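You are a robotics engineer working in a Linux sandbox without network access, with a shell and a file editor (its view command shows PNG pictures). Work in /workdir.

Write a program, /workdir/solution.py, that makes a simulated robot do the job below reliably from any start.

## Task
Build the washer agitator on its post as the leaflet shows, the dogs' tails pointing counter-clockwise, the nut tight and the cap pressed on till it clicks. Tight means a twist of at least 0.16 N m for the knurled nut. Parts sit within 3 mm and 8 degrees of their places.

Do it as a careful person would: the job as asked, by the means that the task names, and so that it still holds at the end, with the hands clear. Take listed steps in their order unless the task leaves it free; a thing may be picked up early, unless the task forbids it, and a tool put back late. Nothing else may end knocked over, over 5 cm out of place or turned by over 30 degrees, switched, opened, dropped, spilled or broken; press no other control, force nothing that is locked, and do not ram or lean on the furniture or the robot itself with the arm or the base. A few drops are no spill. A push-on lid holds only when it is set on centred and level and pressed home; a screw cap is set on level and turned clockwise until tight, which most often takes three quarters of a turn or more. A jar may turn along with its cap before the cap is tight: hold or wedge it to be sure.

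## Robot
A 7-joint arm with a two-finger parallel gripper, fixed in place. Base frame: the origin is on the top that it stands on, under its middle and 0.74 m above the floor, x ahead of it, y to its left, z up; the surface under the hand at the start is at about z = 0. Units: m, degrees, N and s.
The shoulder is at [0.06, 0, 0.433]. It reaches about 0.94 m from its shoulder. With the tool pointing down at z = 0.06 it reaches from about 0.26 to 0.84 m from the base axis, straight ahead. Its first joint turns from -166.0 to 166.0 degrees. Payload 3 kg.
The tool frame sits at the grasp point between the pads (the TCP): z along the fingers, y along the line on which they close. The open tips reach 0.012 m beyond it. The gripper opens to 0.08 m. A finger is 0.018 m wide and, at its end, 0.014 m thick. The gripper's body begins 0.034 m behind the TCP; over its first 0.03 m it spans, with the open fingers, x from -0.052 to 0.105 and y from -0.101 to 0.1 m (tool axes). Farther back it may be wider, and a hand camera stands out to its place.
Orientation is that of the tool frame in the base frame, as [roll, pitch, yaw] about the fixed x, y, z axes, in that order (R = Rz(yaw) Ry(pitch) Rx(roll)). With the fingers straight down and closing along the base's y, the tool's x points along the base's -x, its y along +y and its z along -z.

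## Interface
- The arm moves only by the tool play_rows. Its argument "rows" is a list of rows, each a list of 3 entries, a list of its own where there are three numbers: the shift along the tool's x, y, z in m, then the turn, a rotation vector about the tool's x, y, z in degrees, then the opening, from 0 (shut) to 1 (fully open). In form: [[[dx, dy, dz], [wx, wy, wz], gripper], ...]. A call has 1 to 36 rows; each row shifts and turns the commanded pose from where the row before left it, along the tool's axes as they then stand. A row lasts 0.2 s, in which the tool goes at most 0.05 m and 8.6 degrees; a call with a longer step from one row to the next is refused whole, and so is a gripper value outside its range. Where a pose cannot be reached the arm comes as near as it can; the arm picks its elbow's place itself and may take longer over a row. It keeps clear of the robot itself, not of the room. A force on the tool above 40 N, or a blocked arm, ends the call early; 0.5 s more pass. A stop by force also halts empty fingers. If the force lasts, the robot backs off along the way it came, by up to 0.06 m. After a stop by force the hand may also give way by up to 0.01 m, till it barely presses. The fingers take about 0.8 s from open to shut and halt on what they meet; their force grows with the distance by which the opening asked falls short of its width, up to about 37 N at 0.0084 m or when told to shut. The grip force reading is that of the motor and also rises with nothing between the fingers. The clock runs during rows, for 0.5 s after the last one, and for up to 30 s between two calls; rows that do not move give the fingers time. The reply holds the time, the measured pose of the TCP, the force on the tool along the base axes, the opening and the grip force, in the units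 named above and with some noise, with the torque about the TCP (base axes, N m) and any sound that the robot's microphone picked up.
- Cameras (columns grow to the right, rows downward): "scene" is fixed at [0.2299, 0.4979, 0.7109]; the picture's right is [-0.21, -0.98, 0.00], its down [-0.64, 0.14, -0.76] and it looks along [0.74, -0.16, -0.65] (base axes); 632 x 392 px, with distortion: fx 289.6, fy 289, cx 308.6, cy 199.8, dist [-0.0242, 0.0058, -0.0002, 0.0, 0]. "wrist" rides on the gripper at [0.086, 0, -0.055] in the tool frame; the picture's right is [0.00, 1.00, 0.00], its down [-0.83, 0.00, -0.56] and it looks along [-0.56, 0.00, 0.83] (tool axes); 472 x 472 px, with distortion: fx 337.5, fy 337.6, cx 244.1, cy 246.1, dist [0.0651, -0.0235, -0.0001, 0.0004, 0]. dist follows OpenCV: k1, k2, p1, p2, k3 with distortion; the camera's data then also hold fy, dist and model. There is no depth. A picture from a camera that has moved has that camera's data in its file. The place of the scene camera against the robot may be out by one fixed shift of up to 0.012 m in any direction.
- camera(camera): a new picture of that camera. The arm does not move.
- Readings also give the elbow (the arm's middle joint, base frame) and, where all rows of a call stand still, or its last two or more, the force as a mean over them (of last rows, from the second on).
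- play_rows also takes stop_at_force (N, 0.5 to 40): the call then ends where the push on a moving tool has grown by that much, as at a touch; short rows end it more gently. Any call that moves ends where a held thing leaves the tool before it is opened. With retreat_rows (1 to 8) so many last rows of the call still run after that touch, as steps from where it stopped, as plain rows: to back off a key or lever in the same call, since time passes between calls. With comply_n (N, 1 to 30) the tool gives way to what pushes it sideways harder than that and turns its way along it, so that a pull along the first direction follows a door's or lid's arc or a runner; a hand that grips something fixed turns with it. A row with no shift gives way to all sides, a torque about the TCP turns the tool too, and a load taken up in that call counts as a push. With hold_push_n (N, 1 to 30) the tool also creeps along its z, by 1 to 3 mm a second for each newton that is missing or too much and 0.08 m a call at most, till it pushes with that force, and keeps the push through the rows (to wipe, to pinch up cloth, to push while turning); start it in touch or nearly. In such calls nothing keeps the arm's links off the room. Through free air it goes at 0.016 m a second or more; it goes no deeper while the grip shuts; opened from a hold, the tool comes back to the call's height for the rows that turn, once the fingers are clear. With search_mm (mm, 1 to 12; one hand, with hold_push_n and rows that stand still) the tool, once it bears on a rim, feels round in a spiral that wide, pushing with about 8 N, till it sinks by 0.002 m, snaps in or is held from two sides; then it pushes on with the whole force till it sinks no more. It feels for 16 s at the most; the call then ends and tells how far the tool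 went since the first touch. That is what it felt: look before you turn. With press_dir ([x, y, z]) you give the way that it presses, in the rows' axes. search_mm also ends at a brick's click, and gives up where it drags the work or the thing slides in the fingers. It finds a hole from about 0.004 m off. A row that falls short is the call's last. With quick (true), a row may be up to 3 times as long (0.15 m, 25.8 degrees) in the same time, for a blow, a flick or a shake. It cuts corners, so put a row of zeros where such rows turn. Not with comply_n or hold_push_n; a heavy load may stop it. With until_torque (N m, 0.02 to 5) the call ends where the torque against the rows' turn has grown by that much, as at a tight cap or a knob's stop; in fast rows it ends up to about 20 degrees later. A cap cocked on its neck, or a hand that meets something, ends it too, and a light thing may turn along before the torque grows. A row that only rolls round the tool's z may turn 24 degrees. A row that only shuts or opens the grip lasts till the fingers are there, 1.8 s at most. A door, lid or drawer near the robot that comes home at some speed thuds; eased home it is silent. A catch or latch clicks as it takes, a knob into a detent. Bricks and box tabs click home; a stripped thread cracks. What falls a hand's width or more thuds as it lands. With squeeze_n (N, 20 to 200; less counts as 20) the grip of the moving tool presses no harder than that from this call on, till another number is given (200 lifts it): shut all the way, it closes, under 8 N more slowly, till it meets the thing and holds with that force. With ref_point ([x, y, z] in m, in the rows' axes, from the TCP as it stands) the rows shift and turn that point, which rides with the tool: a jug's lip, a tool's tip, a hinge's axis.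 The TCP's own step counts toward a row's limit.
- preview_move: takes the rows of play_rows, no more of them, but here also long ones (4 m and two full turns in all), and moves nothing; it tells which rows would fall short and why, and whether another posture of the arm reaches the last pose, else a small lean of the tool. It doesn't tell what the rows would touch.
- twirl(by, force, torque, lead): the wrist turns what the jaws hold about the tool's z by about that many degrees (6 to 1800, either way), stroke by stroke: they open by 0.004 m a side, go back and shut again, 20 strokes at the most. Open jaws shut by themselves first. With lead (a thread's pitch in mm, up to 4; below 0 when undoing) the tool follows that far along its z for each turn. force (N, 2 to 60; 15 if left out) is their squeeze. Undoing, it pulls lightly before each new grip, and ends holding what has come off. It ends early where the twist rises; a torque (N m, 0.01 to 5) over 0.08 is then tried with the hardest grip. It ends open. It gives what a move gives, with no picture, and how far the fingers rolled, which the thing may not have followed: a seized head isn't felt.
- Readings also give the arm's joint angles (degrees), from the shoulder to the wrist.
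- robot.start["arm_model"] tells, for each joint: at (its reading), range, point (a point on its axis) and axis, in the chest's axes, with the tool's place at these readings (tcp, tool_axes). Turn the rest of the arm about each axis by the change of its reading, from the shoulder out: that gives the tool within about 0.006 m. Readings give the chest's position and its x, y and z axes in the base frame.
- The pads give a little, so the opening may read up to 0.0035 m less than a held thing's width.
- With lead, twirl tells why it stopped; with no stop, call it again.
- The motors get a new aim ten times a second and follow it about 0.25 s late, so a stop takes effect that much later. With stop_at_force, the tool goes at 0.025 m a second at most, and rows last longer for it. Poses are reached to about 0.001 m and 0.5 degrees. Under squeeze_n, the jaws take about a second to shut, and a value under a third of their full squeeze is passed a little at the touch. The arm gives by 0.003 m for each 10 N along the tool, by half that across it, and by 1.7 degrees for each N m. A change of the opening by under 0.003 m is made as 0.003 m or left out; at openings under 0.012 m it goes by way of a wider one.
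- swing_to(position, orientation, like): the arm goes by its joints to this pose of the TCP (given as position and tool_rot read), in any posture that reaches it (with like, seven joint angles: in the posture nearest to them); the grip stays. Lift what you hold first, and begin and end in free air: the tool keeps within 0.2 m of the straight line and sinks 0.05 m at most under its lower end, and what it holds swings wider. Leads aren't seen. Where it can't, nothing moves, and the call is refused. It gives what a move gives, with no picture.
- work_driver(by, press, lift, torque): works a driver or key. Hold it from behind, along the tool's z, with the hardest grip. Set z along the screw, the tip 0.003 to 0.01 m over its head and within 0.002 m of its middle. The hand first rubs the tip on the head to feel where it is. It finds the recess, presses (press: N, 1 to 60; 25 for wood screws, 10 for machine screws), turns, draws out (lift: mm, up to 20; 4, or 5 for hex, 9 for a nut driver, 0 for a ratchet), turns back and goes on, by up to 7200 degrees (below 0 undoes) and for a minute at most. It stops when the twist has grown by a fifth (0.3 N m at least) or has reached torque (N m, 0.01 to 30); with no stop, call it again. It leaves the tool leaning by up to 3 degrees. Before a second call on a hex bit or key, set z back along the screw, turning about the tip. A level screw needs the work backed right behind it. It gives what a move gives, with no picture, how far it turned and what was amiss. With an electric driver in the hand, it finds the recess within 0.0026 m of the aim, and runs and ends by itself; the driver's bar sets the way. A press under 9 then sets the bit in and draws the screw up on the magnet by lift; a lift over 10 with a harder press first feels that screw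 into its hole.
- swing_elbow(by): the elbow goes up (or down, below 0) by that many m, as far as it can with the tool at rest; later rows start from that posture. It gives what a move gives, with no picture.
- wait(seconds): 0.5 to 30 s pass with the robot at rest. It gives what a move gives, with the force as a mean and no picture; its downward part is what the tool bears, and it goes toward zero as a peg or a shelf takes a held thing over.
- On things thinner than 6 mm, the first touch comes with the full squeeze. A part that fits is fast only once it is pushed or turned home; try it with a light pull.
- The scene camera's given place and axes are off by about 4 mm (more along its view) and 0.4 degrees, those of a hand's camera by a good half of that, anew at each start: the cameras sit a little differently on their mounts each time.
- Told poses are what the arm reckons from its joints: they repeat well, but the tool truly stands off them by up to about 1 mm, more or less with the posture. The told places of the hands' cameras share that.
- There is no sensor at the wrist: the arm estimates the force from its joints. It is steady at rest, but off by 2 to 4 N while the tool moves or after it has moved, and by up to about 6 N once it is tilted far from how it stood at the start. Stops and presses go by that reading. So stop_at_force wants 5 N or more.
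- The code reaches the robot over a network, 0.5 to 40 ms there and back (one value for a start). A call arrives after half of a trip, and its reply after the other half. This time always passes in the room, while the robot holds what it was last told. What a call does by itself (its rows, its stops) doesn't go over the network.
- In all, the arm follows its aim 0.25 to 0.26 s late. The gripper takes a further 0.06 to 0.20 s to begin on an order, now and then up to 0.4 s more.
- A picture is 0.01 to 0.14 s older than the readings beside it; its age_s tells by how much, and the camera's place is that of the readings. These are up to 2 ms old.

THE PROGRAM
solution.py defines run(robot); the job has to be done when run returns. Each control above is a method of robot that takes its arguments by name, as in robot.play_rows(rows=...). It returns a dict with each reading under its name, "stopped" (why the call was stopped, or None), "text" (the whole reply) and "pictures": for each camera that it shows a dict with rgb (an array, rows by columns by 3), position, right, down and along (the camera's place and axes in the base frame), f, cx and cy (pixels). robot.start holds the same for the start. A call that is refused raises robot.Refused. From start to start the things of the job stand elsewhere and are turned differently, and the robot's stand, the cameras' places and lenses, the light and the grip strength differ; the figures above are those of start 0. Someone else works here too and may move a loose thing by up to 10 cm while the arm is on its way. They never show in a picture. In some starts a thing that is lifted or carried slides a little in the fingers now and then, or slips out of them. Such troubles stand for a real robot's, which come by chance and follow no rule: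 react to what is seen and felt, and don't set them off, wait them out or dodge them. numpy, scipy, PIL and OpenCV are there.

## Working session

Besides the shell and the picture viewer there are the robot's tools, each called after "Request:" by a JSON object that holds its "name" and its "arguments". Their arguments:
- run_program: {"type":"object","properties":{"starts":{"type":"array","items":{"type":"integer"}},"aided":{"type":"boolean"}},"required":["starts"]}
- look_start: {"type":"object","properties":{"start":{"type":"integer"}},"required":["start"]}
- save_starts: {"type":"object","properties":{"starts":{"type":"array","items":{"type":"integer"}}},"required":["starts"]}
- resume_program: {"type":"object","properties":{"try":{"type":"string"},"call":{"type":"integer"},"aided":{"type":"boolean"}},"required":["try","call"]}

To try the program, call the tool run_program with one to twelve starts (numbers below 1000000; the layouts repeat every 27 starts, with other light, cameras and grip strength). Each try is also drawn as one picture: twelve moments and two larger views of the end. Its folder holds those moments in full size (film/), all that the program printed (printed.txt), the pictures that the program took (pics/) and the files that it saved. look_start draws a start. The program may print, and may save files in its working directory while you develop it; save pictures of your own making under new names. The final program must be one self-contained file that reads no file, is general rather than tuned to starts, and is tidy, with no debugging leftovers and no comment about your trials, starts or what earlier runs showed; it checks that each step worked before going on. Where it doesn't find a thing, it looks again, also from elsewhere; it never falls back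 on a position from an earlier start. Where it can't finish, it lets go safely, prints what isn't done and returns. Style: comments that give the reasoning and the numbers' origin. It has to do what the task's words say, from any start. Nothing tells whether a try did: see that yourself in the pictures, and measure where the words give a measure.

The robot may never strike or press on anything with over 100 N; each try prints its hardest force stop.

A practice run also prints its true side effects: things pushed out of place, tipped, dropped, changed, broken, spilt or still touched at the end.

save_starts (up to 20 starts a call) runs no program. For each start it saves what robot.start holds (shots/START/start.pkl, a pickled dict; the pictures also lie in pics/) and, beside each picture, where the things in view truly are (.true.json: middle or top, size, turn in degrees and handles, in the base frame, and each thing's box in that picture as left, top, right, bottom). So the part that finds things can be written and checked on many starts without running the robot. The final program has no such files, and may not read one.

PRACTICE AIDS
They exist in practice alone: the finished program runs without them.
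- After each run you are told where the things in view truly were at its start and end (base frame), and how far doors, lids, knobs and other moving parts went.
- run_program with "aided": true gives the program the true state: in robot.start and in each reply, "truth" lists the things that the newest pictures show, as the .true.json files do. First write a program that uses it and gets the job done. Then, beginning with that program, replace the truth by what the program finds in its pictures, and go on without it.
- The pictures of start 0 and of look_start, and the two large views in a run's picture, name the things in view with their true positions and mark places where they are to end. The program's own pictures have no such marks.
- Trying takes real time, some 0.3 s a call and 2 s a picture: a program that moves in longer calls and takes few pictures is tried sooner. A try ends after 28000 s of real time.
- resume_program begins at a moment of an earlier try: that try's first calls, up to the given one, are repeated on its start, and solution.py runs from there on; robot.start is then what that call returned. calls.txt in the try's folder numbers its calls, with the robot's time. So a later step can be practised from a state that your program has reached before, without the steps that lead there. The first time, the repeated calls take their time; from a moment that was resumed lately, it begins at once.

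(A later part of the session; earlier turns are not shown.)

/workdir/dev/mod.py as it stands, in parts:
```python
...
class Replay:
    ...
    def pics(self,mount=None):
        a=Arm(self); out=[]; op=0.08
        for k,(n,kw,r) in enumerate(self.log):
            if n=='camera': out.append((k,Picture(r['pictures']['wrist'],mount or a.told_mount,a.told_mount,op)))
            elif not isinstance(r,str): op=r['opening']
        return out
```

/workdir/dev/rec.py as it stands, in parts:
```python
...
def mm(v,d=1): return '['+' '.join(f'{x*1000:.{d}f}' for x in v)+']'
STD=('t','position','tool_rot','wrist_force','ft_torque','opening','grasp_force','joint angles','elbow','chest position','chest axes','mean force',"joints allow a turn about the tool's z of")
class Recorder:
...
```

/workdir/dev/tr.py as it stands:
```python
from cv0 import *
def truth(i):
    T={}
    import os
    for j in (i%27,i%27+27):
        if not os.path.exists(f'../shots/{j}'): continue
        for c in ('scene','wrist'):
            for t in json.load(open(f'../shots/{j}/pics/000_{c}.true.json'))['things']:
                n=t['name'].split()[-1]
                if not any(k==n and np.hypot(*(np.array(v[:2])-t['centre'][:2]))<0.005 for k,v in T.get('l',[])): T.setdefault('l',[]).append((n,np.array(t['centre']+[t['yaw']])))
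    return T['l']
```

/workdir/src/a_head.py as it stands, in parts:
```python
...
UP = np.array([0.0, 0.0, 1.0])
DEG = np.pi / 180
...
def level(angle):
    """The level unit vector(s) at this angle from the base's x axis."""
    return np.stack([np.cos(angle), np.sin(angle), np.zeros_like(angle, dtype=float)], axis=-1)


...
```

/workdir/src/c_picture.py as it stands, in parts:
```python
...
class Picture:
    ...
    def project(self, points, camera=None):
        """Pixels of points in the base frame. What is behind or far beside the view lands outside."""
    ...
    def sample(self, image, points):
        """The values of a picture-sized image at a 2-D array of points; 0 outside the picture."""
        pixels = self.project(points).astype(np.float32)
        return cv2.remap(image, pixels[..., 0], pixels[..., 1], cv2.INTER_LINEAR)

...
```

```bash
cd /workdir; n=$(grep -n 'install dog keeper' runs/019_start0/notes.txt | cut -d: -f1); tail -n +$n runs/019_start0/notes.txt | cut -c1-520; grep -n TROUBLE runs/019_start*/notes.txt
```

```text
install dog keeper
inspect dog keeper
  #176 play_ 6  t238.8 p[487.0 120.9 220.4] F[0.7, -0.5, -0.8] o80.1 g0.1  
  #177 swing 0  t241.2 p[625.6 238.7 197.7] F[-0.1, 0.0, 1.4] o80.1 g0.0 [40, 32, -18, 111, 12, 41, -118] 
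  #178 swing 0  t243.8 p[725.6 119.6 220.4] F[0.1, -1.8, 1.2] o80.1 g0.0 [17, 54, 0, 66, -22, 86, -36] 
  #179 play_ 5  t245.4 p[725.4 119.2 169.6] F[-0.2, -0.8, 0.7] o80.1 g0.0  
 L69 #180 keeper m1.00 p[704.4 87.5 0.5] yaw-0.0 lean0.0 d[-1.4 2.6 0.0] r[-0. -0. -0.]
pick dog keeper 
  #181 play_ 1  t246.6 p[725.4 119.2 169.6] F[-0.3, -0.8, 0.7] o54.1 g0.0  
  #182 swing 0  t247.8 p[717.7 136.6 70.9] F[-0.3, -0.8, 1.3] o54.1 g0.1 [22, 72, -1, 57, -34, 82, -39] 
 L70 #183 keeper m0.99 p[704.1 87.3 0.5] yaw-0.0 lean0.0 d[-0.2 -0.2 0.0] r[-0.  0. -0.]
  #184 play_ 6  t249.6 p[711.5 112.6 45.5] F[-0.2, -0.6, 1.3] o54.1 g0.0  
  #185 play_ 10 {'stop_at_force': 8} t252.1 p[704.9 89.1 20.6] F[-0.1, -0.5, 1.5] o54.1 g0.0  
 L71 #186 keeper m0.76 p[704.4 87.0 0.5] yaw-0.0 lean0.0 d[0.2 -0.3 0.0] r[-0. -0. -0.]
  #187 play_ 1  t253.3 p[705.0 89.2 20.7] F[-0.1, -0.5, 1.7] o34.2 g36.9  
  #188 play_ 7  t255.3 p[711.6 115.4 60.7] F[-0.4, -0.3, 1.1] o34.2 g36.7  
 L72 #189 keeper m0.93 p[711.3 113.5 41.4] yaw0.1 lean0.0 d[-0.6 0.1 0.5] r[-0.1 -0.   0. ]
set_on
  #190 play_ 10  t258.2 p[712.0 116.1 220.1] F[-0.2, -0.9, -0.4] o34.2 g36.5  
  #191 swing 0  t260.0 p[542.3 130.8 220.0] F[0.1, -1.5, 1.1] o34.2 g36.6 [16, 36, 0, 99, 0, 89, 0] 
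  #192 play_ 5  t261.6 p[542.2 131.1 173.8] F[1.0, -1.8, 1.0] o34.2 g37.2  
 L73 #193 keeper m0.81 p[540.7 130.2 154.3] yaw-59.8 lean0.5 d[-0.2 0.1 -0.1] r[ 0.1  0.7 -0. ]
 L74 #193 base m0.98 p[540.2 130.3 0.4] yaw0.1 lean0.0 d[-0.1 0.1 -0.1] r[ 0.  -0.   0.1]
  #194 play_ 3  t263.0 p[542.3 131.1 173.6] F[0.8, -1.5, 1.0] o34.2 g36.8  
  #195 play_ 14 {'stop_at_force': 6} t266.3 p[542.2 131.0 117.5] F[0.7, -1.7, 0.9] o34.2 g36.9  
 L75 #196 keeper m0.87 p[540.5 130.3 98.1] yaw-59.9 lean0.1 d[0.0 -0.0 0.0] r[-0.  -0.2 -0. ]
 L76 #196 base m0.90 p[540.2 130.5 0.4] yaw0.2 lean0.0 d[-0.1 0.2 -0.2] r[ 0.  -0.   0.2]
  #197 play_ 3  t267.7 p[542.2 131.0 117.6] F[0.7, -1.7, 0.9] o34.2 g37.0  
  #198 play_ 6 {'stop_at_force': 6} t269.6 p[541.9 130.9 98.2] F[1.0, -1.4, 2.0] o34.2 g36.5  stopped in row 6: TOUCH
  #199 play_ 4 {'hold_push_n': 10, 'search_mm': 3} t276.2 p[541.4 129.7 98.2] F[-0.7, -2.7, 1.5] o34.2 g37.1  the tool went since the first touch: [-0.0008, -0.0014, 0.0] | stopped in row 4: it sank and bears again, or is held from two sides; the commanded pose is now the measured one
 L77 #200 keeper m0.86 p[540.0 128.9 78.7] yaw-60.1 lean0.7 d[-0.1 -0.0 0.1] r[-0.   0.5 -0. ]
 L78 #200 base m0.92 p[540.4 130.1 0.5] yaw0.1 lean0.0 d[0.0 -0.2 0.0] r[0.  0.  0.2]
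  #201 play_ 1  t277.5 p[541.2 129.8 98.1] F[-0.9, -2.7, 1.2] o44.0 g0.0  
  #202 play_ 8  t279.7 p[588.7 142.0 148.9] F[0.0, -1.9, 1.4] o44.0 g0.0  
  #203 play_ 1  t280.8 p[588.7 141.9 148.8] F[-0.1, -1.9, 1.4] o80.1 g0.1  
 L79 #204 keeper m0.90 p[539.7 129.2 78.2] yaw0.0 lean0.0 d[-0.5 -1.3 1.8] r[0. 0. 0.]
install spiral auger
inspect spiral auger
  #205 swing 0  t282.7 p[536.6 -7.6 200.0] F[0.0, -1.3, 0.6] o80.1 g0.0 [0, 28, 0, 115, 0, 71, -1] 
 L80 #206  auger m0.96 p[500.0 -14.2 0.5] yaw0.0 lean0.0 d[1.0 -4.6 -0.0] r[ 0. -0.  0.]
pick spiral auger 
  #207 play_ 1  t283.8 p[536.7 -7.6 199.8] F[-0.1, -1.4, 0.5] o72.1 g0.1  
  #208 swing 0  t285.2 p[524.3 -14.3 137.3] F[1.4, -0.2, 1.5] o72.1 g0.0 [-1, 27, 0, 128, 0, 45, -1] 
 L81 #209  auger m0.70 p[499.6 -14.2 0.5] yaw0.0 lean0.0 d[-0.4 0.0 -0.0] r[0. 0. 0.]
  #210 play_ 6  t287.0 p[511.9 -14.3 104.5] F[0.2, -1.8, 1.0] o72.1 g0.1  
  #211 play_ 10 {'stop_at_force': 8} t289.5 p[499.5 -14.0 71.4] F[0.9, -1.3, 1.7] o72.1 g0.0  
 L82 #212  auger m0.38 p[499.5 -14.0 0.5] yaw0.0 lean0.0 d[-0.1 0.2 -0.0] r[ 0. -0.  0.]
  #213 play_ 1  t291.3 p[500.7 -14.0 74.3] F[1.0, -1.9, 8.9] o53.9 g36.8  
  #214 play_ 7  t293.2 p[513.3 -14.0 121.1] F[-0.6, -0.9, -0.1] o53.9 g36.4  
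 L83 #215  auger m0.48 p[513.1 -14.0 46.5] yaw0.1 lean0.2 d[0.9 0.1 -3.8] r[ 0.1 -0.2 -0. ]
set_on
  #216 play_ 10  t296.0 p[513.0 -14.2 269.2] F[0.1, -1.8, -0.6] o53.9 g36.5  
  #217 swing 0  t297.4 p[541.2 131.2 270.0] F[-0.3, -1.2, -0.2] o53.9 g36.9 [15, 15, 0, 122, 0, 63, 0] 
  #218 play_ 5  t298.9 p[541.3 130.9 228.6] F[0.3, -1.5, 1.3] o53.9 g36.7  
 L84 #219  auger m0.48 p[540.9 130.5 154.1] yaw15.1 lean0.3 d[0.0 0.1 -0.0] r[ 0. -0. -0.]
 L85 #219 base m0.87 p[540.5 130.3 0.5] yaw-0.0 lean0.0 d[0.2 -0.0 -0.0] r[ 0. -0.  0.]
  #220 play_ 3  t300.2 p[541.3 130.9 228.6] F[0.3, -1.5, 1.2] o53.9 g36.4  
  #221 play_ 19 {'stop_at_force': 6} t304.6 p[540.5 130.8 147.7] F[-0.6, -1.2, 1.3] o53.9 g36.7  
 L86 #222  auger m0.51 p[540.0 130.2 73.2] yaw15.1 lean0.3 d[-0.0 0.0 0.0] r[ 0.  0. -0.]
 L87 #222 base m0.80 p[540.3 130.1 0.5] yaw-0.1 lean0.0 d[-0.1 -0.1 -0.0] r[-0.  -0.  -0.1]
  #223 play_ 3  t305.9 p[540.5 130.8 147.7] F[-0.6, -1.2, 1.4] o53.9 g37.2  
  #224 play_ 7 {'stop_at_force': 6} t307.8 p[540.9 130.7 124.2] F[0.7, -1.3, 3.3] o53.9 g36.9  
 L88 #225  auger m0.58 p[540.7 130.3 50.5] yaw15.1 lean0.4 d[-0.1 0.1 0.8] r[ 0.1  0.1 -0. ]
 L89 #225 base m0.99 p[540.3 130.5 0.2] yaw0.1 lean0.0 d[-0.0 0.3 -0.3] r[ 0.  -0.   0.1]
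  #226 play_ 1  t308.9 p[539.9 131.0 123.1] F[0.6, -0.5, 1.6] o63.9 g0.1  
  #227 play_ 8  t311.0 p[563.7 136.7 189.0] F[-0.6, -1.1, 0.9] o63.9 g0.1  
  #228 play_ 1  t312.0 p[563.7 136.7 189.0] F[-0.6, -1.2, 0.8] o79.9 g0.0  
 L90 #229  auger m0.62 p[540.2 130.4 49.6] yaw0.0 lean0.0 d[-0.1 0.3 -0.9] r[-0.  0.  0.]
install knurled nut
inspect knurled nut
  #230 swing 0  t313.3 p[439.0 144.5 172.4] F[-0.3, -0.7, -0.1] o79.9 g0.1 [22, 22, 1, 130, -5, 62, -4] 
 L91 #231 ed nut m0.81 p[403.6 127.4 0.5] yaw-0.0 lean0.0 d[0.7 0.8 0.0] r[-0.  0. -0.]
pick knurled nut 
  #232 play_ 1  t314.6 p[439.6 144.2 172.5] F[-0.9, -0.7, 0.0] o44.9 g0.1  
  #233 swing 0  t316.9 p[403.5 127.6 92.7] F[0.2, -0.4, 1.4] o44.9 g0.2 [20, 25, -1, 157, -5, -1, -21] 
 L92 #234 ed nut m0.89 p[403.3 127.3 0.5] yaw-0.0 lean0.0 d[-0.3 -0.1 0.0] r[ 0. -0. -0.]
  #235 play_ 6  t318.7 p[403.2 127.0 57.6] F[0.5, -0.1, 2.0] o44.9 g0.0  
  #236 play_ 10 {'stop_at_force': 8} t321.2 p[403.8 127.1 22.4] F[0.1, -1.2, 1.7] o44.9 g0.2  
 L93 #237 ed nut m0.75 p[403.7 127.3 0.5] yaw-0.0 lean0.0 d[0.3 0.1 0.0] r[-0. -0.  0.]
  #238 play_ 1  t322.4 p[403.7 127.0 22.4] F[0.1, -1.3, 1.9] o26.9 g37.6  
  #239 play_ 7  t324.4 p[403.3 127.1 74.2] F[0.0, -0.3, 0.1] o26.9 g37.0  
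 L94 #240 ed nut m0.84 p[403.9 127.1 51.6] yaw-0.0 lean0.1 d[-0.7 0.4 -0.4] r[ 0.  -0.1 -0. ]
set_on
  #241 play_ 10  t327.2 p[403.1 126.9 219.7] F[1.7, -0.6, 0.1] o26.9 g37.0  
  #242 swing 0  t328.6 p[540.0 130.0 219.6] F[0.3, -0.4, 0.7] o26.9 g36.8 [17, 13, -2, 138, 1, 29, -1] 
  #243 play_ 5  t330.2 p[539.2 130.5 175.8] F[0.2, -0.4, 1.2] o26.9 g36.5  
 L95 #244 ed nut m0.74 p[540.2 130.6 153.8] yaw-29.9 lean0.3 d[-0.2 -0.0 -0.1] r[-0.  0.  0.]
 L96 #244 base m0.94 p[540.3 130.3 0.4] yaw-0.3 lean0.0 d[-0.1 0.0 -0.2] r[ 0.  -0.  -0.3]
  #245 play_ 3  t331.4 p[539.2 130.5 175.9] F[0.3, -0.3, 1.3] o26.9 g36.9  
screw_nut 
  #246 play_ 8 {'stop_at_force': 6} t333.7 p[539.6 130.1 156.8] F[1.0, -0.5, 0.9] o26.9 g37.0  stopped in row 8: TOUCH
  #247 twirl 0 {'by': 1800, 'force': 20, 'torque': 0.25, 'lead': 1.25} t396.6 p[540.3 130.4 154.0] F[0.7, 0.5, 1.2] o42.2 g0.1  fingers rolled: 1040.0 | strokes: 7
  #249 twirl 0 {'by': 1800, 'force': 20, 'torque': 0.25, 'lead': 1.25} t459.6 p[540.1 130.2 150.3] F[-0.3, -1.0, 0.3] o42.2 g0.0  fingers rolled: 900.0 | strokes: 6
  #251 twirl 0 {'by': 1800, 'force': 20, 'torque': 0.25, 'lead': 1.25} t493.8 p[540.0 130.5 149.7] F[0.7, -0.4, 0.4] o42.2 g0.0  fingers rolled: 208.0 | strokes: 4 | stopped: the twist at the wrist rose to the torque asked for
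  #253 play_ 1  t494.8 p[540.0 130.5 149.6] F[0.7, -0.4, 0.4] o52.0 g0.1  
  #254 play_ 8  t496.9 p[539.7 129.1 219.6] F[0.8, -0.9, 0.4] o52.0 g0.0  
  #255 play_ 1  t497.9 p[539.7 129.1 219.5] F[0.8, -1.0, 0.4] o80.1 g0.0  
 L97 #256 ed nut m0.93 p[540.0 129.9 126.8] yaw-0.0 lean0.0 d[-0.3 -0.4 0.9] r[ 0. -0. -0.]
install cap
inspect cap
  #257 swing 0  t500.8 p[617.2 297.8 178.3] F[0.4, -0.9, 0.5] o80.1 g0.0 [28, 56, 0, 67, -1, 91, -1] 
 L98 #258 cap m1.00 p[583.3 280.9 0.5] yaw0.0 lean0.0 d[0.1 -0.2 -0.0] r[0. 0. 0.]
pick cap 
  #259 play_ 1  t501.9 p[617.2 297.7 178.2] F[0.3, -1.0, 0.6] o72.9 g0.0  
  #260 swing 0  t504.2 p[583.4 281.1 88.7] F[1.2, -1.0, 0.4] o72.9 g0.0 [27, 42, 1, 114, -2, 24, -1] 
 L99 #261 cap m0.84 p[583.6 280.9 0.5] yaw-0.0 lean0.0 d[0.3 0.0 -0.0] r[-0.  0. -0.]
  #262 play_ 6  t506.0 p[583.7 281.2 53.8] F[0.5, -1.0, 0.1] o72.9 g0.0  
  #263 play_ 10 {'stop_at_force': 8} t508.6 p[583.8 280.9 18.4] F[0.1, -1.5, 1.1] o72.9 g0.0  
 L100 #264 cap m0.58 p[583.3 280.9 0.5] yaw-0.0 lean0.0 d[-0.2 0.0 -0.0] r[ 0. -0. -0.]
  #265 play_ 1  t510.1 p[583.8 280.9 18.4] F[0.1, -1.5, 1.2] o55.3 g36.5  
  #266 play_ 7  t512.0 p[583.5 280.7 70.2] F[0.2, -0.4, -0.3] o55.3 g37.0  
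 L101 #267 cap m0.53 p[583.3 280.5 53.4] yaw-0.1 lean2.3 d[-0.3 0.4 1.2] r[0.  2.2 0. ]
set_on
  #268 play_ 10  t514.9 p[583.5 280.8 219.5] F[0.5, -1.0, 0.0] o55.3 g37.0  
  #269 swing 0  t516.9 p[541.2 131.1 220.1] F[0.5, -0.6, 0.4] o55.3 g37.1 [15, 14, 0, 136, 0, 33, 1] 
  #270 play_ 5  t519.2 p[541.2 130.1 171.0] F[1.2, -0.9, 2.1] o55.3 g36.5  
 L102 #271 cap m0.55 p[541.3 129.9 153.1] yaw-15.2 lean0.5 d[-0.7 -0.0 -1.1] r[ 0.   0.3 -0. ]
 L103 #271 base m0.96 p[540.5 130.5 0.1] yaw0.0 lean0.0 d[0.2 0.2 -0.5] r[ 0. -0.  0.]
  #272 play_ 3  t520.5 p[540.8 130.3 171.0] F[1.0, -0.1, 2.0] o55.3 g37.0  
  #273 play_ 6 {'stop_at_force': 6} t522.2 p[540.6 130.6 153.9] F[0.2, -0.1, 0.7] o55.3 g37.4  
 L104 #274 cap m0.47 p[539.2 129.6 136.9] yaw-15.2 lean3.3 d[1.3 0.2 0.7] r[ 0.  -3.3  0. ]
 L105 #274 base m0.95 p[540.4 130.5 0.1] yaw-0.0 lean0.0 d[0.1 0.2 -0.5] r[-0. -0. -0.]
  #275 play_ 3  t523.5 p[541.1 130.7 153.4] F[0.1, -1.9, 0.9] o55.3 g36.8  
  #276 play_ 4 {'stop_at_force': 6} t524.7 p[541.0 130.5 148.3] F[0.2, -1.1, 2.0] o55.3 g36.5  stopped in row 3: TOUCH
  #277 play_ 4 {'hold_push_n': 25, 'search_mm': 3} t527.1 p[541.2 130.7 144.0] F[1.0, -0.9, 2.6] o55.3 g36.8  the tool went since the first touch: [0.0002, 0.0, -0.0039] | heard: snap | stopped in row 4: it sank and bears again, or is held from two sides; the commanded pose is now the measured one
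 L106 #278 cap m0.49 p[540.6 129.8 127.2] yaw-15.2 lean0.9 d[0.2 0.1 0.1] r[ 0.  -0.3  0. ]
 L107 #278 base m0.92 p[540.4 130.4 0.2] yaw-0.0 lean0.0 d[0.0 0.1 -0.4] r[ 0. -0. -0.]
  #279 play_ 1  t528.1 p[541.2 130.7 143.9] F[1.1, -0.6, 1.1] o65.3 g0.1  
  #280 play_ 8  t530.3 p[540.7 130.6 214.3] F[0.8, -1.0, -0.1] o65.3 g0.0  
  #281 play_ 1  t531.4 p[540.7 130.6 214.3] F[0.8, -1.0, -0.1] o80.1 g0.1  
 L108 #282 cap m0.74 p[541.9 130.5 125.3] yaw-0.0 lean0.0 d[1.5 -0.1 0.2] r[ 0. -0. -0.]
runs/019_start1/notes.txt:25:TROUBLE in pick: the bearing ring is not where it was
```

View /workdir/runs/019_start0/film.png

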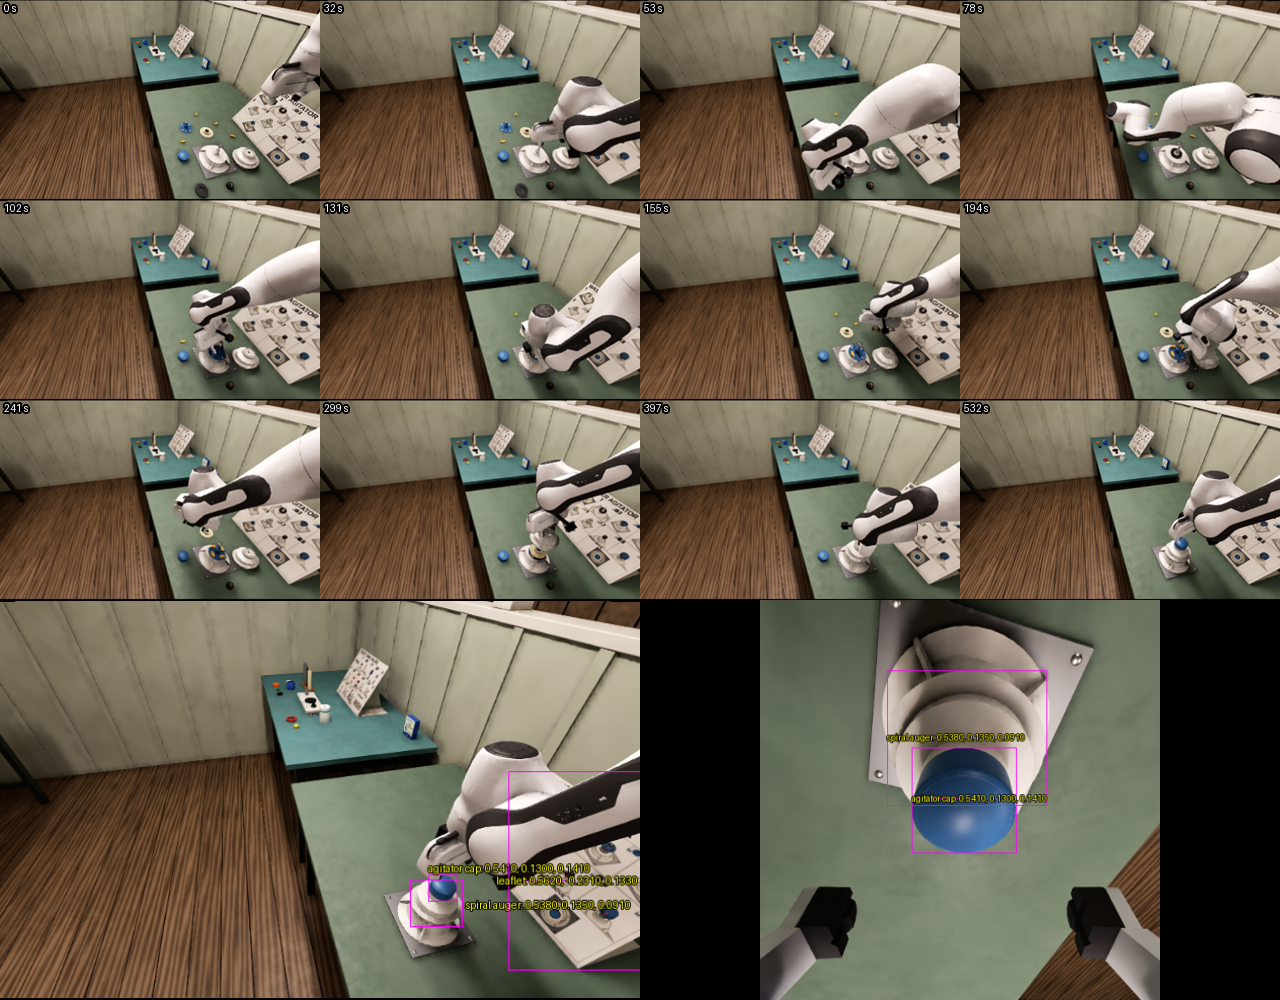

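```bash
cd /workdir/dev; python3 - <<'E'
import pickle
for run in ('019_start0','019_start1'):
    L=pickle.load(open(f'/workdir/runs/{run}/log.pkl','rb'))
    last={}
    for k,(n,kw,r) in enumerate(L):
        if isinstance(r,dict) and n=='camera':
            for t in r.get('truth',[]):
                m=t.get('middle')
                if m and abs(m[0]-0.54)<0.06 and m[2]>0.04 and m[2]<0.16 and r['opening']>0.075:
                    key=(t['name'],tuple(m),t.get('turn'))
                    if key not in last:
                        last[key]=k; print(k,{a:b for a,b in t.items() if a not in('box','size')})
    print()
print([t for t in L[0][2]['truth']][-4:])
E
grep -n '40 N\|force on the tool\|blocked' ../runs/019_start1/notes.txt | cut -c1-400
```

```text
[{'name': 'spiral auger', 'centre': [0.378, 0.007, 0.041], 'size': [0.105, 0.116, 0.082], 'yaw': -111.0, 'tilt': 0, 'foot_top_z': [0.0, 0.082]}, {'name': 'knurled nut', 'centre': [0.696, 0.0, 0.01], 'size': [0.027, 0.027, 0.02], 'yaw': 126.0, 'tilt': 0, 'foot_top_z': [0.0, 0.02]}, {'name': 'agitator cap', 'centre': [0.38, 0.219, 0.016], 'size': [0.054, 0.054, 0.031], 'yaw': -161.0, 'tilt': 0, 'foot_top_z': [0.0, 0.031]}, {'name': 'leaflet', 'centre': [0.565, -0.328, 0.133], 'size': [0.42, 0.193, 0.265], 'yaw': -178.0, 'tilt': 0, 'foot_top_z': [0.0, 0.265]}]
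316:  #267 play_ 1  t356.0 p[378.4 1.2 74.1] F[1.7, 1.5, -3.2] o53.9 g39.4  stops so far: 1, the hardest at 40 N | stopped in row 1: the force on the tool passed its limit at 40 N (the readings are from after the stop); the commanded pose is now the measured one
317:  #268 play_ 7  t357.9 p[390.9 0.6 123.3] F[1.3, -1.1, -2.4] o53.9 g38.7  stops so far: 1, the hardest at 40 N
320:  #270 play_ 10  t360.6 p[390.8 1.1 270.4] F[1.0, 0.5, -2.0] o53.9 g38.8  stops so far: 1, the hardest at 40 N
321:  #271 swing 0  t362.2 p[542.0 30.5 270.5] F[0.9, 0.2, -1.4] o53.9 g39.2 [2, 13, 1, 124, 1, 63, 2] stops so far: 1, the hardest at 40 N
322:  #272 play_ 5  t363.7 p[541.6 30.6 227.7] F[0.5, -1.4, -2.3] o53.9 g38.8  stops so far: 1, the hardest at 40 N
325:  #274 play_ 3  t364.9 p[542.6 30.6 227.8] F[1.7, -1.8, -1.2] o53.9 g39.3  stops so far: 1, the hardest at 40 N
326:  #275 play_ 19 {'stop_at_force': 6} t369.2 p[542.4 30.4 146.9] F[2.4, 1.0, 0.3] o53.9 g38.8  stops so far: 1, the hardest at 40 N
329:  #277 play_ 3  t370.4 p[541.2 30.4 147.5] F[2.5, -0.1, -0.5] o53.9 g38.9  stops so far: 1, the hardest at 40 N
330:  #278 play_ 7 {'stop_at_force': 6} t372.3 p[541.5 30.5 124.5] F[2.5, -1.4, 3.4] o53.9 g38.8  stops so far: 1, the hardest at 40 N
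333:  #280 play_ 1  t373.3 p[540.4 30.6 123.5] F[1.6, -2.2, 0.0] o63.9 g0.2  stops so far: 1, the hardest at 40 N
334:  #281 play_ 8  t375.4 p[563.1 30.1 190.1] F[1.6, -0.1, -1.9] o63.9 g0.1  stops so far: 1, the hardest at 40 N
335:  #282 play_ 1  t376.5 p[563.1 30.1 190.0] F[1.6, 0.0, -1.8] o79.9 g0.1  stops so far: 1, the hardest at 40 N
339:  #284 swing 0  t378.5 p[713.4 32.5 170.8] F[0.4, 0.8, -2.5] o79.9 g0.1 [10, 52, -1, 79, -26, 75, -38] stops so far: 1, the hardest at 40 N
342:  #286 play_ 1  t379.7 p[713.3 32.4 170.7] F[0.9, 0.6, -2.3] o44.9 g0.0  stops so far: 1, the hardest at 40 N
343:  #287 swing 0  t381.5 p[696.7 -0.2 92.5] F[2.0, -1.5, -1.0] o44.9 g0.1 [-1, 46, 1, 104, -1, 30, -44] stops so far: 1, the hardest at 40 N
345:  #289 play_ 6  t383.3 p[696.1 -0.1 57.3] F[2.3, -1.5, 0.5] o44.9 g0.1  stops so far: 1, the hardest at 40 N
346:  #290 play_ 10 {'stop_at_force': 8} t385.8 p[696.2 -0.5 21.8] F[1.5, -0.4, 0.0] o44.9 g0.1  stops so far: 1, the hardest at 40 N
348:  #292 play_ 1  t387.4 p[696.2 -0.5 21.9] F[1.6, 0.4, -0.8] o27.4 g39.3  stops so far: 1, the hardest at 40 N
349:  #293 play_ 7  t389.3 p[696.3 -0.6 74.6] F[0.6, 0.6, -3.6] o27.4 g38.7  stops so far: 1, the hardest at 40 N
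352:  #295 play_ 10  t392.1 p[695.8 -0.7 219.7] F[2.5, 0.2, -2.0] o27.4 g39.3  stops so far: 1, the hardest at 40 N
353:  #296 swing 0  t393.7 p[538.7 30.5 219.9] F[1.0, -0.7, -2.1] o27.4 g38.7 [6, 11, -2, 141, 1, 28, -12] stops so far: 1, the hardest at 40 N
354:  #297 play_ 5  t395.2 p[539.0 30.3 175.8] F[2.1, -1.3, -0.1] o27.4 g39.1  stops so far: 1, the hardest at 40 N
357:  #299 play_ 3  t396.4 p[539.1 30.3 175.9] F[2.0, -1.3, 0.1] o27.4 g38.6  stops so far: 1, the hardest at 40 N
359:  #300 play_ 8 {'stop_at_force': 6} t398.7 p[539.5 30.0 156.1] F[0.6, -0.6, -1.9] o27.2 g39.0  stops so far: 1, the hardest at 40 N | stopped in row 8: TOUCH
360:  #301 twirl 0 {'by': 1800, 'force': 20, 'torque': 0.25, 'lead': 1.25} t461.6 p[540.0 30.3 152.5] F[2.6, -0.5, -2.1] o43.2 g0.1  stops so far: 1, the hardest at 40 N | fingers rolled: 1050.0 | strokes: 7
361:  #303 twirl 0 {'by': 1800, 'force': 20, 'torque': 0.25, 'lead': 1.25} t523.6 p[540.0 30.2 149.9] F[1.3, -0.1, -1.8] o42.2 g0.0  stops so far: 1, the hardest at 40 N | fingers rolled: 900.0 | strokes: 6
362:  #305 twirl 0 {'by': 1800, 'force': 20, 'torque': 0.25, 'lead': 1.25} t558.4 p[539.6 29.8 148.7] F[2.6, 0.5, -2.9] o42.2 g0.1  stops so far: 1, the hardest at 40 N | fingers rolled: 208.0 | strokes: 4 | stopped: the twist at the wrist rose to the torque asked for
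363:  #307 play_ 1  t559.3 p[539.6 29.8 148.7] F[2.4, 0.5, -2.9] o52.0 g0.1  stops so far: 1, the hardest at 40 N
364:  #308 play_ 8  t561.5 p[538.0 30.0 218.8] F[1.5, -2.6, -2.5] o52.0 g0.1  stops so far: 1, the hardest at 40 N
365:  #309 play_ 1  t562.6 p[538.0 30.0 218.8] F[1.6, -2.7, -2.6] o80.1 g0.0  stops so far: 1, the hardest at 40 N
369:  #311 swing 0  t564.8 p[413.3 238.1 175.9] F[1.5, -0.7, -1.1] o80.1 g0.1 [32, 24, 1, 126, 1, 64, 2] stops so far: 1, the hardest at 40 N
372:  #313 play_ 1  t565.8 p[413.4 237.9 175.9] F[1.5, -0.7, -1.2] o72.9 g0.0  stops so far: 1, the hardest at 40 N
373:  #314 swing 0  t568.0 p[380.6 218.7 88.2] F[2.5, -0.5, -2.4] o72.9 g0.0 [34, 27, 0, 153, -1, 0, -55] stops so far: 1, the hardest at 40 N
375:  #316 play_ 6  t569.8 p[380.3 218.2 53.2] F[2.7, 0.9, 0.2] o72.9 g0.1  stops so far: 1, the hardest at 40 N
376:  #317 play_ 10 {'stop_at_force': 8} t572.3 p[380.3 218.7 18.4] F[1.0, 0.5, 0.2] o72.9 g0.1  stops so far: 1, the hardest at 40 N
378:  #319 play_ 1  t573.9 p[380.3 218.8 18.3] F[1.1, 0.4, 0.2] o55.4 g39.2  stops so far: 1, the hardest at 40 N
379:  #320 play_ 7  t575.8 p[380.0 218.5 69.9] F[1.4, -0.9, -2.9] o55.4 g38.8  stops so far: 1, the hardest at 40 N
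382:  #322 play_ 10  t578.6 p[380.0 218.9 219.7] F[2.3, -1.0, -1.3] o55.4 g38.7  stops so far: 1, the hardest at 40 N
383:  #323 swing 0  t580.3 p[539.8 29.6 219.8] F[2.1, -1.4, -0.6] o55.4 g39.2 [3, 11, 0, 140, -1, 30, -25] stops so far: 1, the hardest at 40 N
384:  #324 play_ 5  t581.8 p[539.9 29.7 171.8] F[0.8, 0.8, -1.4] o55.4 g39.0  stops so far: 1, the hardest at 40 N
387:  #326 play_ 3  t583.0 p[540.2 29.9 171.8] F[0.3, -1.0, -1.3] o55.4 g38.9  stops so far: 1, the hardest at 40 N
388:  #327 play_ 6 {'stop_at_force': 6} t584.7 p[539.3 29.9 153.3] F[0.4, 0.4, -1.7] o55.4 g39.4  stops so far: 1, the hardest at 40 N
391:  #329 play_ 3  t585.9 p[539.3 29.9 153.3] F[0.4, 0.4, -1.6] o55.4 g39.2  stops so far: 1, the hardest at 40 N
392:  #330 play_ 4 {'stop_at_force': 6} t587.4 p[539.6 30.1 146.2] F[0.7, -0.8, 0.7] o55.4 g38.9  stops so far: 1, the hardest at 40 N | stopped in row 4: TOUCH
393:  #331 play_ 4 {'hold_push_n': 25, 'search_mm': 3} t594.4 p[539.3 29.3 144.1] F[1.4, 0.3, -1.2] o55.4 g39.2  the tool went since the first touch: [-0.0003, -0.0009, -0.001] | heard: snap | stops so far: 1, the hardest at 40 N | stopped in row 4: it sank and bears again, or is held from two sides; the commanded pose is now the measured one
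396:  #333 play_ 1  t595.4 p[539.3 29.3 144.0] F[1.0, 0.4, -1.6] o65.5 g0.0  stops so far: 1, the hardest at 40 N
397:  #334 play_ 8  t597.5 p[540.4 29.7 213.9] F[1.8, -1.6, -2.8] o65.5 g0.0  stops so far: 1, the hardest at 40 N
398:  #335 play_ 1  t598.4 p[540.4 29.7 213.8] F[1.7, -1.6, -2.8] o80.1 g0.0  stops so far: 1, the hardest at 40 N
```

```bash
cd /workdir; n=$(grep -n 'install dog keeper' runs/019_start1/notes.txt | cut -d: -f1); tail -n +$n runs/019_start1/notes.txt | grep -v '^ L\|swing' | grep 'stop\|twirl\|g3\|install' | cut -c1-330 | grep 'stopped\|twirl\|install\|play_ 1 '; sed -n 17,27p runs/019_start1/notes.txt | cut -c1-200
```

```text
install dog keeper
  #241 play_ 1  t319.6 p[598.7 -144.6 20.4] F[0.8, 0.4, -1.6] o34.5 g38.6  
  #252 play_ 6 {'stop_at_force': 6} t335.0 p[542.2 30.7 98.1] F[0.9, 0.1, 0.7] o34.3 g38.1  stopped in row 6: TOUCH
  #253 play_ 4 {'hold_push_n': 10, 'search_mm': 3} t342.0 p[540.6 29.1 98.0] F[-0.4, 0.5, 0.6] o34.3 g38.9  the tool went since the first touch: [-0.0019, -0.0012, 0.0] | stopped in row 4: it sank and bears again, or is held from two sides; the commanded pose is now the measured one
install spiral auger
  #267 play_ 1  t356.0 p[378.4 1.2 74.1] F[1.7, 1.5, -3.2] o53.9 g39.4  stops so far: 1, the hardest at 40 N | stopped in row 1: the force on the tool passed its limit at 40 N (the readings are from after the stop); the commanded pose is now the measured one
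  #280 play_ 1  t373.3 p[540.4 30.6 123.5] F[1.6, -2.2, 0.0] o63.9 g0.2  stops so far: 1, the hardest at 40 N
  #282 play_ 1  t376.5 p[563.1 30.1 190.0] F[1.6, 0.0, -1.8] o79.9 g0.1  stops so far: 1, the hardest at 40 N
install knurled nut
  #286 play_ 1  t379.7 p[713.3 32.4 170.7] F[0.9, 0.6, -2.3] o44.9 g0.0  stops so far: 1, the hardest at 40 N
  #292 play_ 1  t387.4 p[696.2 -0.5 21.9] F[1.6, 0.4, -0.8] o27.4 g39.3  stops so far: 1, the hardest at 40 N
  #300 play_ 8 {'stop_at_force': 6} t398.7 p[539.5 30.0 156.1] F[0.6, -0.6, -1.9] o27.2 g39.0  stops so far: 1, the hardest at 40 N | stopped in row 8: TOUCH
  #301 twirl 0 {'by': 1800, 'force': 20, 'torque': 0.25, 'lead': 1.25} t461.6 p[540.0 30.3 152.5] F[2.6, -0.5, -2.1] o43.2 g0.1  stops so far: 1, the hardest at 40 N | fingers rolled: 1050.0 | strokes: 7
  #303 twirl 0 {'by': 1800, 'force': 20, 'torque': 0.25, 'lead': 1.25} t523.6 p[540.0 30.2 149.9] F[1.3, -0.1, -1.8] o42.2 g0.0  stops so far: 1, the hardest at 40 N | fingers rolled: 900.0 | strokes: 6
  #305 twirl 0 {'by': 1800, 'force': 20, 'torque': 0.25, 'lead': 1.25} t558.4 p[539.6 29.8 148.7] F[2.6, 0.5, -2.9] o42.2 g0.1  stops so far: 1, the hardest at 40 N | fingers rolled: 208.0 | strokes: 4 | stopped: the twist at the wrist rose to the torque asked for
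  #307 play_ 1  t559.3 p[539.6 29.8 148.7] F[2.4, 0.5, -2.9] o52.0 g0.1  stops so far: 1, the hardest at 40 N
  #309 play_ 1  t562.6 p[538.0 30.0 218.8] F[1.6, -2.7, -2.6] o80.1 g0.0  stops so far: 1, the hardest at 40 N
install cap
  #313 play_ 1  t565.8 p[413.4 237.9 175.9] F[1.5, -0.7, -1.2] o72.9 g0.0  stops so far: 1, the hardest at 40 N
  #319 play_ 1  t573.9 p[380.3 218.8 18.3] F[1.1, 0.4, 0.2] o55.4 g39.2  stops so far: 1, the hardest at 40 N
  #330 play_ 4 {'stop_at_force': 6} t587.4 p[539.6 30.1 146.2] F[0.7, -0.8, 0.7] o55.4 g38.9  stops so far: 1, the hardest at 40 N | stopped in row 4: TOUCH
  #331 play_ 4 {'hold_push_n': 25, 'search_mm': 3} t594.4 p[539.3 29.3 144.1] F[1.4, 0.3, -1.2] o55.4 g39.2  the tool went since the first touch: [-0.0003, -0.0009, -0.001] | heard: snap | stops so far: 1, the hardest at 40 N | stopped in row 4: it sank and bears again, or is held from two sides; the commanded pose is now the me
  #333 play_ 1  t595.4 p[539.3 29.3 144.0] F[1.0, 0.4, -1.6] o65.5 g0.0  stops so far: 1, the hardest at 40 N
  #335 play_ 1  t598.4 p[540.4 29.7 213.8] F[1.7, -1.6, -2.8] o80.1 g0.0  stops so far: 1, the hardest at 40 N
install bearing ring
inspect bearing ring
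  #24 swing 0  t39.1 p[778.8 120.5 164.6] F[1.2, 0.3, -0.3] o80.1 g0.0 [2, 53, 2, 80, 42, 54, 66] 
 L3 #25 g ring m0.74 p[779.3 158.3 0.5] yaw0.0 lean0.0 d[0.3 0.0 0.0] r[ 0. -0.  0.]
pick bearing ring 
  #26 play_ 1  t40.1 p[778.7 119.8 165.2] F[0.0, -0.7, 0.4] o72.1 g0.1  
  #27 swing 0  t41.2 p[779.1 107.5 67.9] F[2.1, 1.0, -0.8] o72.1 g0.1 [1, 68, -1, 68, 55, 59, 54] 
 L4 #28 g ring m0.00 p[779.3 158.3 0.5] yaw0.0 lean0.0 d[-0.0 -0.0 0.0] r[ 0. -0. -0.]
TROUBLE in pick: the bearing ring is not where it was
recover
  #29 play_ 1  t42.0 p[779.0 107.6 67.9] F[2.1, 1.1, -0.8] o72.1 g0.0  
```

```bash
cd /workdir/dev; sed -i "s/STD=('t',/STD=('t','stops so far',/" rec.py; cat > th.py <<'E'
import pickle,sys,glob
for run in sys.argv[1:]:
    L=pickle.load(open(glob.glob(f'/workdir/runs/{run}')[0]+'/log.pkl','rb'))
    last={}
    for k,(n,kw,r) in enumerate(L):
        if isinstance(r,dict) and n=='camera':
            for t in r.get('truth',[]):
                m=t.get('centre')
                if m and abs(m[0]-0.54)<0.06 and m[2]>0.04 and m[2]<0.16 and t['name']!='leaflet' and r['opening']>0.075:
                    key=(t['name'],tuple(m),t.get('yaw'))
                    if key not in last:
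                        last[key]=k; print(k,t['name'],m,t['yaw'],t['tilt'],t['foot_top_z'],[ (a,b) for a,b in t.items() if a not in('name','centre','yaw','tilt','foot_top_z','box','size')])
    print()
E
python3 th.py 019_start0; ls ../runs/019_start0/pics | head -3
```

```text
000_scene.json
000_scene.png
000_wrist.jsonTraceback (most recent call last):
  File "/workdir/dev/th.py", line 9, in <module>
    if m and abs(m[0]-0.54)<0.06 and m[2]>0.04 and m[2]<0.16 and t['name']!='leaflet' and r['opening']>0.075:
                                                                                          ~^^^^^^^^^^^
KeyError: 'opening'
```

```bash
cd /workdir/dev; sed -i "s/ and r\['opening'\]>0.075:/ and op>0.075:/; s/^    for k,(n,kw,r) in enumerate(L):/    for k,(n,kw,r) in enumerate(L):\n        if isinstance(r,dict) and 'opening' in r: op=r['opening']/" th.py; python3 th.py 019_start0; python3 - <<'E'
import pickle
L=pickle.load(open('/workdir/runs/019_start0/log.pkl','rb'))
for k in (247,251,277,282): print(k,L[k][0],{a:b for a,b in L[k][2].items() if a not in('pictures','text','truth','chest axes','chest position')})
E
```

```text
3 spiral auger [0.498, -0.009, 0.041] -81.0 0 [0.0, 0.082] []
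48 bearing ring [0.54, 0.13, 0.055] -130.0 0 [0.05, 0.06] []
73 ratchet cam [0.54, 0.13, 0.077] 90.0 0 [0.06, 0.094] []
98 ratchet cam [0.54, 0.13, 0.077] 89.0 0 [0.06, 0.094] []
98 ratchet dog [0.533, 0.158, 0.07] 89.0 0 [0.064, 0.076] []
125 ratchet dog [0.569, 0.137, 0.07] -1.0 0 [0.064, 0.076] []
150 ratchet cam [0.54, 0.13, 0.077] 91.0 0 [0.06, 0.094] []
150 ratchet dog [0.533, 0.158, 0.07] 91.0 0 [0.064, 0.076] []
150 ratchet dog [0.569, 0.137, 0.07] 0.0 0 [0.064, 0.076] []
150 ratchet dog [0.548, 0.101, 0.07] -91.0 0 [0.064, 0.076] []
175 ratchet cam [0.54, 0.13, 0.077] 92.0 0 [0.06, 0.094] []
175 ratchet dog [0.532, 0.158, 0.07] 92.0 0 [0.064, 0.076] []
175 ratchet dog [0.513, 0.121, 0.07] -180.0 0 [0.064, 0.076] []
175 ratchet dog [0.569, 0.138, 0.07] 1.0 0 [0.064, 0.076] []
175 ratchet dog [0.549, 0.101, 0.07] -91.0 0 [0.064, 0.076] []
204 ratchet cam [0.54, 0.129, 0.077] 90.0 0 [0.06, 0.094] []
204 ratchet dog [0.532, 0.158, 0.07] 90.0 0 [0.064, 0.076] []
204 ratchet dog [0.511, 0.122, 0.07] 179.0 0 [0.064, 0.076] []
204 ratchet dog [0.568, 0.137, 0.07] -1.0 0 [0.064, 0.076] []
204 ratchet dog [0.547, 0.101, 0.07] -92.0 0 [0.064, 0.076] []
204 dog keeper [0.539, 0.129, 0.085] 107.0 0 [0.078, 0.093] []
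229 spiral auger [0.537, 0.135, 0.091] -66.0 0 [0.05, 0.132] []
256 knurled nut [0.54, 0.13, 0.137] 78.0 0 [0.127, 0.147] []
282 spiral auger [0.538, 0.135, 0.091] -66.0 0 [0.05, 0.132] []
282 agitator cap [0.541, 0.13, 0.141] -115.0 0 [0.126, 0.157] []

247 twirl {'stopped': None, 't': 396.6, 'position': [0.5403, 0.1304, 0.154], 'tool_rot': [-179.5, -0.9, 54.8], 'wrist_force': [0.7, 0.5, 1.2], 'mean force': [0.73, 0.45, 1.39], 'ft_torque': [-0.05, 0.15, -0.1], 'opening': 0.0422, 'grasp_force': 0.1, 'joint angles': [43.6, 25.7, -24.7, 135.6, 30.1, 23.1, 118.4], 'elbow': [0.2319, 0.1163, 0.685], 'fingers rolled': 1040.0, 'strokes': 7}
251 twirl {'stopped': 'the twist at the wrist rose to the torque asked for', 't': 493.8, 'position': [0.54, 0.1305, 0.1497], 'tool_rot': [179.9, 1.2, -101.4], 'wrist_force': [0.7, -0.4, 0.4], 'mean force': [0.66, -0.53, 0.44], 'ft_torque': [0.03, 0.1, 0.03], 'opening': 0.0422, 'grasp_force': 0.0, 'joint angles': [-3.3, 24.6, 15.8, 136.5, -15.8, 20.1, -52.6], 'elbow': [0.2651, 0.0109, 0.6872], 'fingers rolled': 208.0, 'strokes': 4}
277 play_rows {'stopped': 'stopped in row 4: it sank and bears again, or is held from two sides; the commanded pose is now the measured one', 't': 527.1, 'position': [0.5412, 0.1307, 0.144], 'tool_rot': [-179.9, 0.0, -165.0], 'wrist_force': [1.0, -0.9, 2.6], 'mean force': [-1.79, -1.05, 10.96], 'ft_torque': [-0.05, -0.01, 0.0], 'opening': 0.0553, 'grasp_force': 36.8, 'joint angles': [15.0, 24.5, 0.2, 136.3, -0.7, 19.2, 0.8], 'elbow': [0.259, 0.0529, 0.6859], "joints allow a turn about the tool's z of": [160.0, -250.0], 'the tool went since the first touch': [0.0002, 0.0, -0.0039], 'heard': 'snap', 'stopped in row 4': 'it sank and bears again, or is held from two sides; the commanded pose is now the measured one'}
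282 camera {'stopped': None, 'taken': ''}
```

```bash
cd /workdir; ls runs; ls tmp | head -80 | tr '\n' ' '; cat dev/t6.py | head -30
```

```text
003_start1
004_start0
005_start1
006_start13
007_start1
008_start13
009_start0
009_start1
009_start10
009_start11
009_start2
009_start3
009_start4
009_start5
009_start6
009_start7
009_start8
009_start9
010_start1
011_start1
012_start1
013_start1
014_start1
015_start1
016_start1
017_start1
018_start1
019_start0
019_start1
cal1.pkl m.png m2.png m3.png rp src_v1 from t4 import *
D5='../runs/005_start1/'
x=pickle.load(open('../tmp/cal1.pkl','rb')); d=Pose(x[:3],turn(x[3:6]))
def L(f):
    p=loadp(f); p.camera=(p.camera*d).raised(-0.0007); return p
def rect(p,c,ex,ey,half,res,off=(0,0),g=True):
    n=int(round(half/res)); t=np.arange(-n,n+1)*res
    X=np.asarray(c,float)+t[None,:,None]*np.asarray(ex,float)-t[:,None,None]*np.asarray(ey,float)
    uv=p.project(X).astype(np.float32)
    im=np.clip(cv2.remap(p.rgb,uv[...,0],uv[...,1],cv2.INTER_CUBIC),0,255).astype(np.uint8)
    return grid(im,half,res,off=off) if g else im
if __name__=='__main__':
    ims=[]
    yaw=-9*DEG
    for k,z in ((1,0.004),(1,0.016),(2,0.016)):
        ims.append(rect(L(D5+f'cam{k}.pkl'),[0.5055,0.1986,z],level(yaw),level(yaw+90*DEG),0.042,0.00014))
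    for k in (0,1,2):
        p=L(D5+f'dog{k}.pkl'); print(p.camera.p)
        yaw=-177*DEG
        ims.append(rect(p,np.array([0.728,0.096,0.012]),level(yaw),level(yaw+90*DEG),0.021,0.00007))
    mont(ims,3,'../tmp/m.png')
```

```bash
cd /workdir/dev; cat > t7.py <<'E'
from mod import *
r=Replay('019_start0'); P=r.pics()
# leaflet plane
c=np.array([0.562,-0.231,0.133]); yaw=-178*DEG
ex=level(yaw); back=np.cross(ex,UP); back=back if back[1]<0 else -back
ey=(back*0.193+UP*0.265); ey/=np.linalg.norm(ey)
best=[]
u=np.arange(-0.22,0.22,0.0004); v=np.arange(0.17,-0.17,-0.0004)
X=c+u[None,:,None]*ex+v[:,None,None]*ey
for k,p in P:
    m=p.sample(p.usable,X[::20,::20]).mean(); best.append((m/np.linalg.norm(p.camera.p-c),m,k,p))
best.sort(key=lambda b:-b[0]); print([(round(b[0],2),round(b[1],2),b[2]) for b in best[:5]])
p=best[0][3]; uv=p.project(X).astype(np.float32)
im=np.clip(cv2.remap(p.rgb,uv[...,0],uv[...,1],cv2.INTER_CUBIC),0,255).astype(np.uint8)
cv2.imwrite('../tmp/m.png',im[:,:,::-1])
E
python3 t7.py
```

```text
[(np.float64(1.46), np.float32(0.8), 3), (np.float64(0.68), np.float32(0.36), 5), (np.float64(0.65), np.float32(0.15), 102), (np.float64(0.51), np.float32(0.26), 13), (np.float64(0.39), np.float32(0.11), 206)]
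```

View /workdir/tmp/m.png

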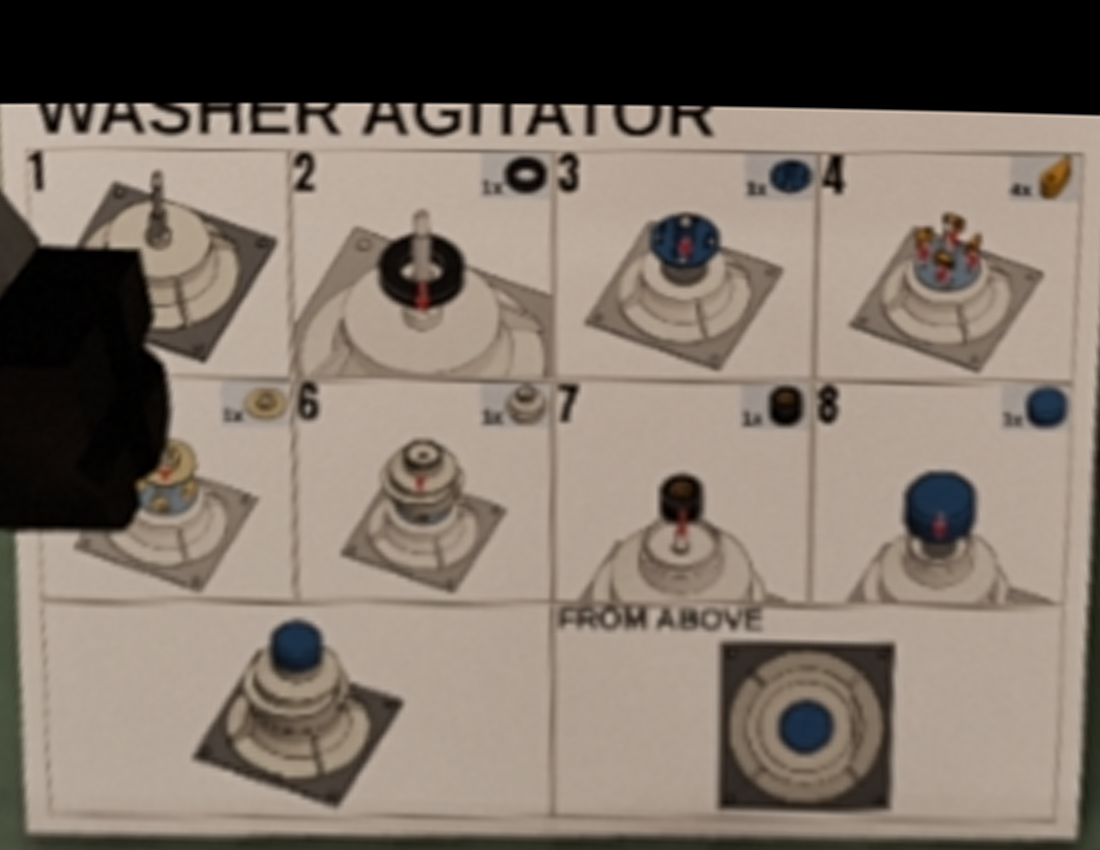

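```bash
cd /workdir; cat > solution.py <<'E'
import numpy as np
def run(robot):
    def show(tag,r): print(tag,r['tool_rot'],r['ft_torque'],r['position'][2],r['opening'],r.get('heard'),r['stopped'],r.get('fingers rolled'),r.get('strokes'))
    show('rest',robot.wait(seconds=1))
    show('shut',robot.play_rows(rows=[[[0,0,0],[0,0,0],0]],squeeze_n=200))
    show('rest',robot.wait(seconds=1))
    for k in range(8):
        show('cw',robot.play_rows(rows=[[[0,0,0],[0,0,2],0]]+[[[0,0,0],[0,0,0],0]]*3))
    show('open',robot.play_rows(rows=[[[0,0,0],[0,0,0],0.5]]))
    for t in (0.35,0.5,0.8):
        show(f'tw{t}',robot.twirl(by=360,force=20,torque=t,lead=1.25))
E
```

```text
(no output)
```

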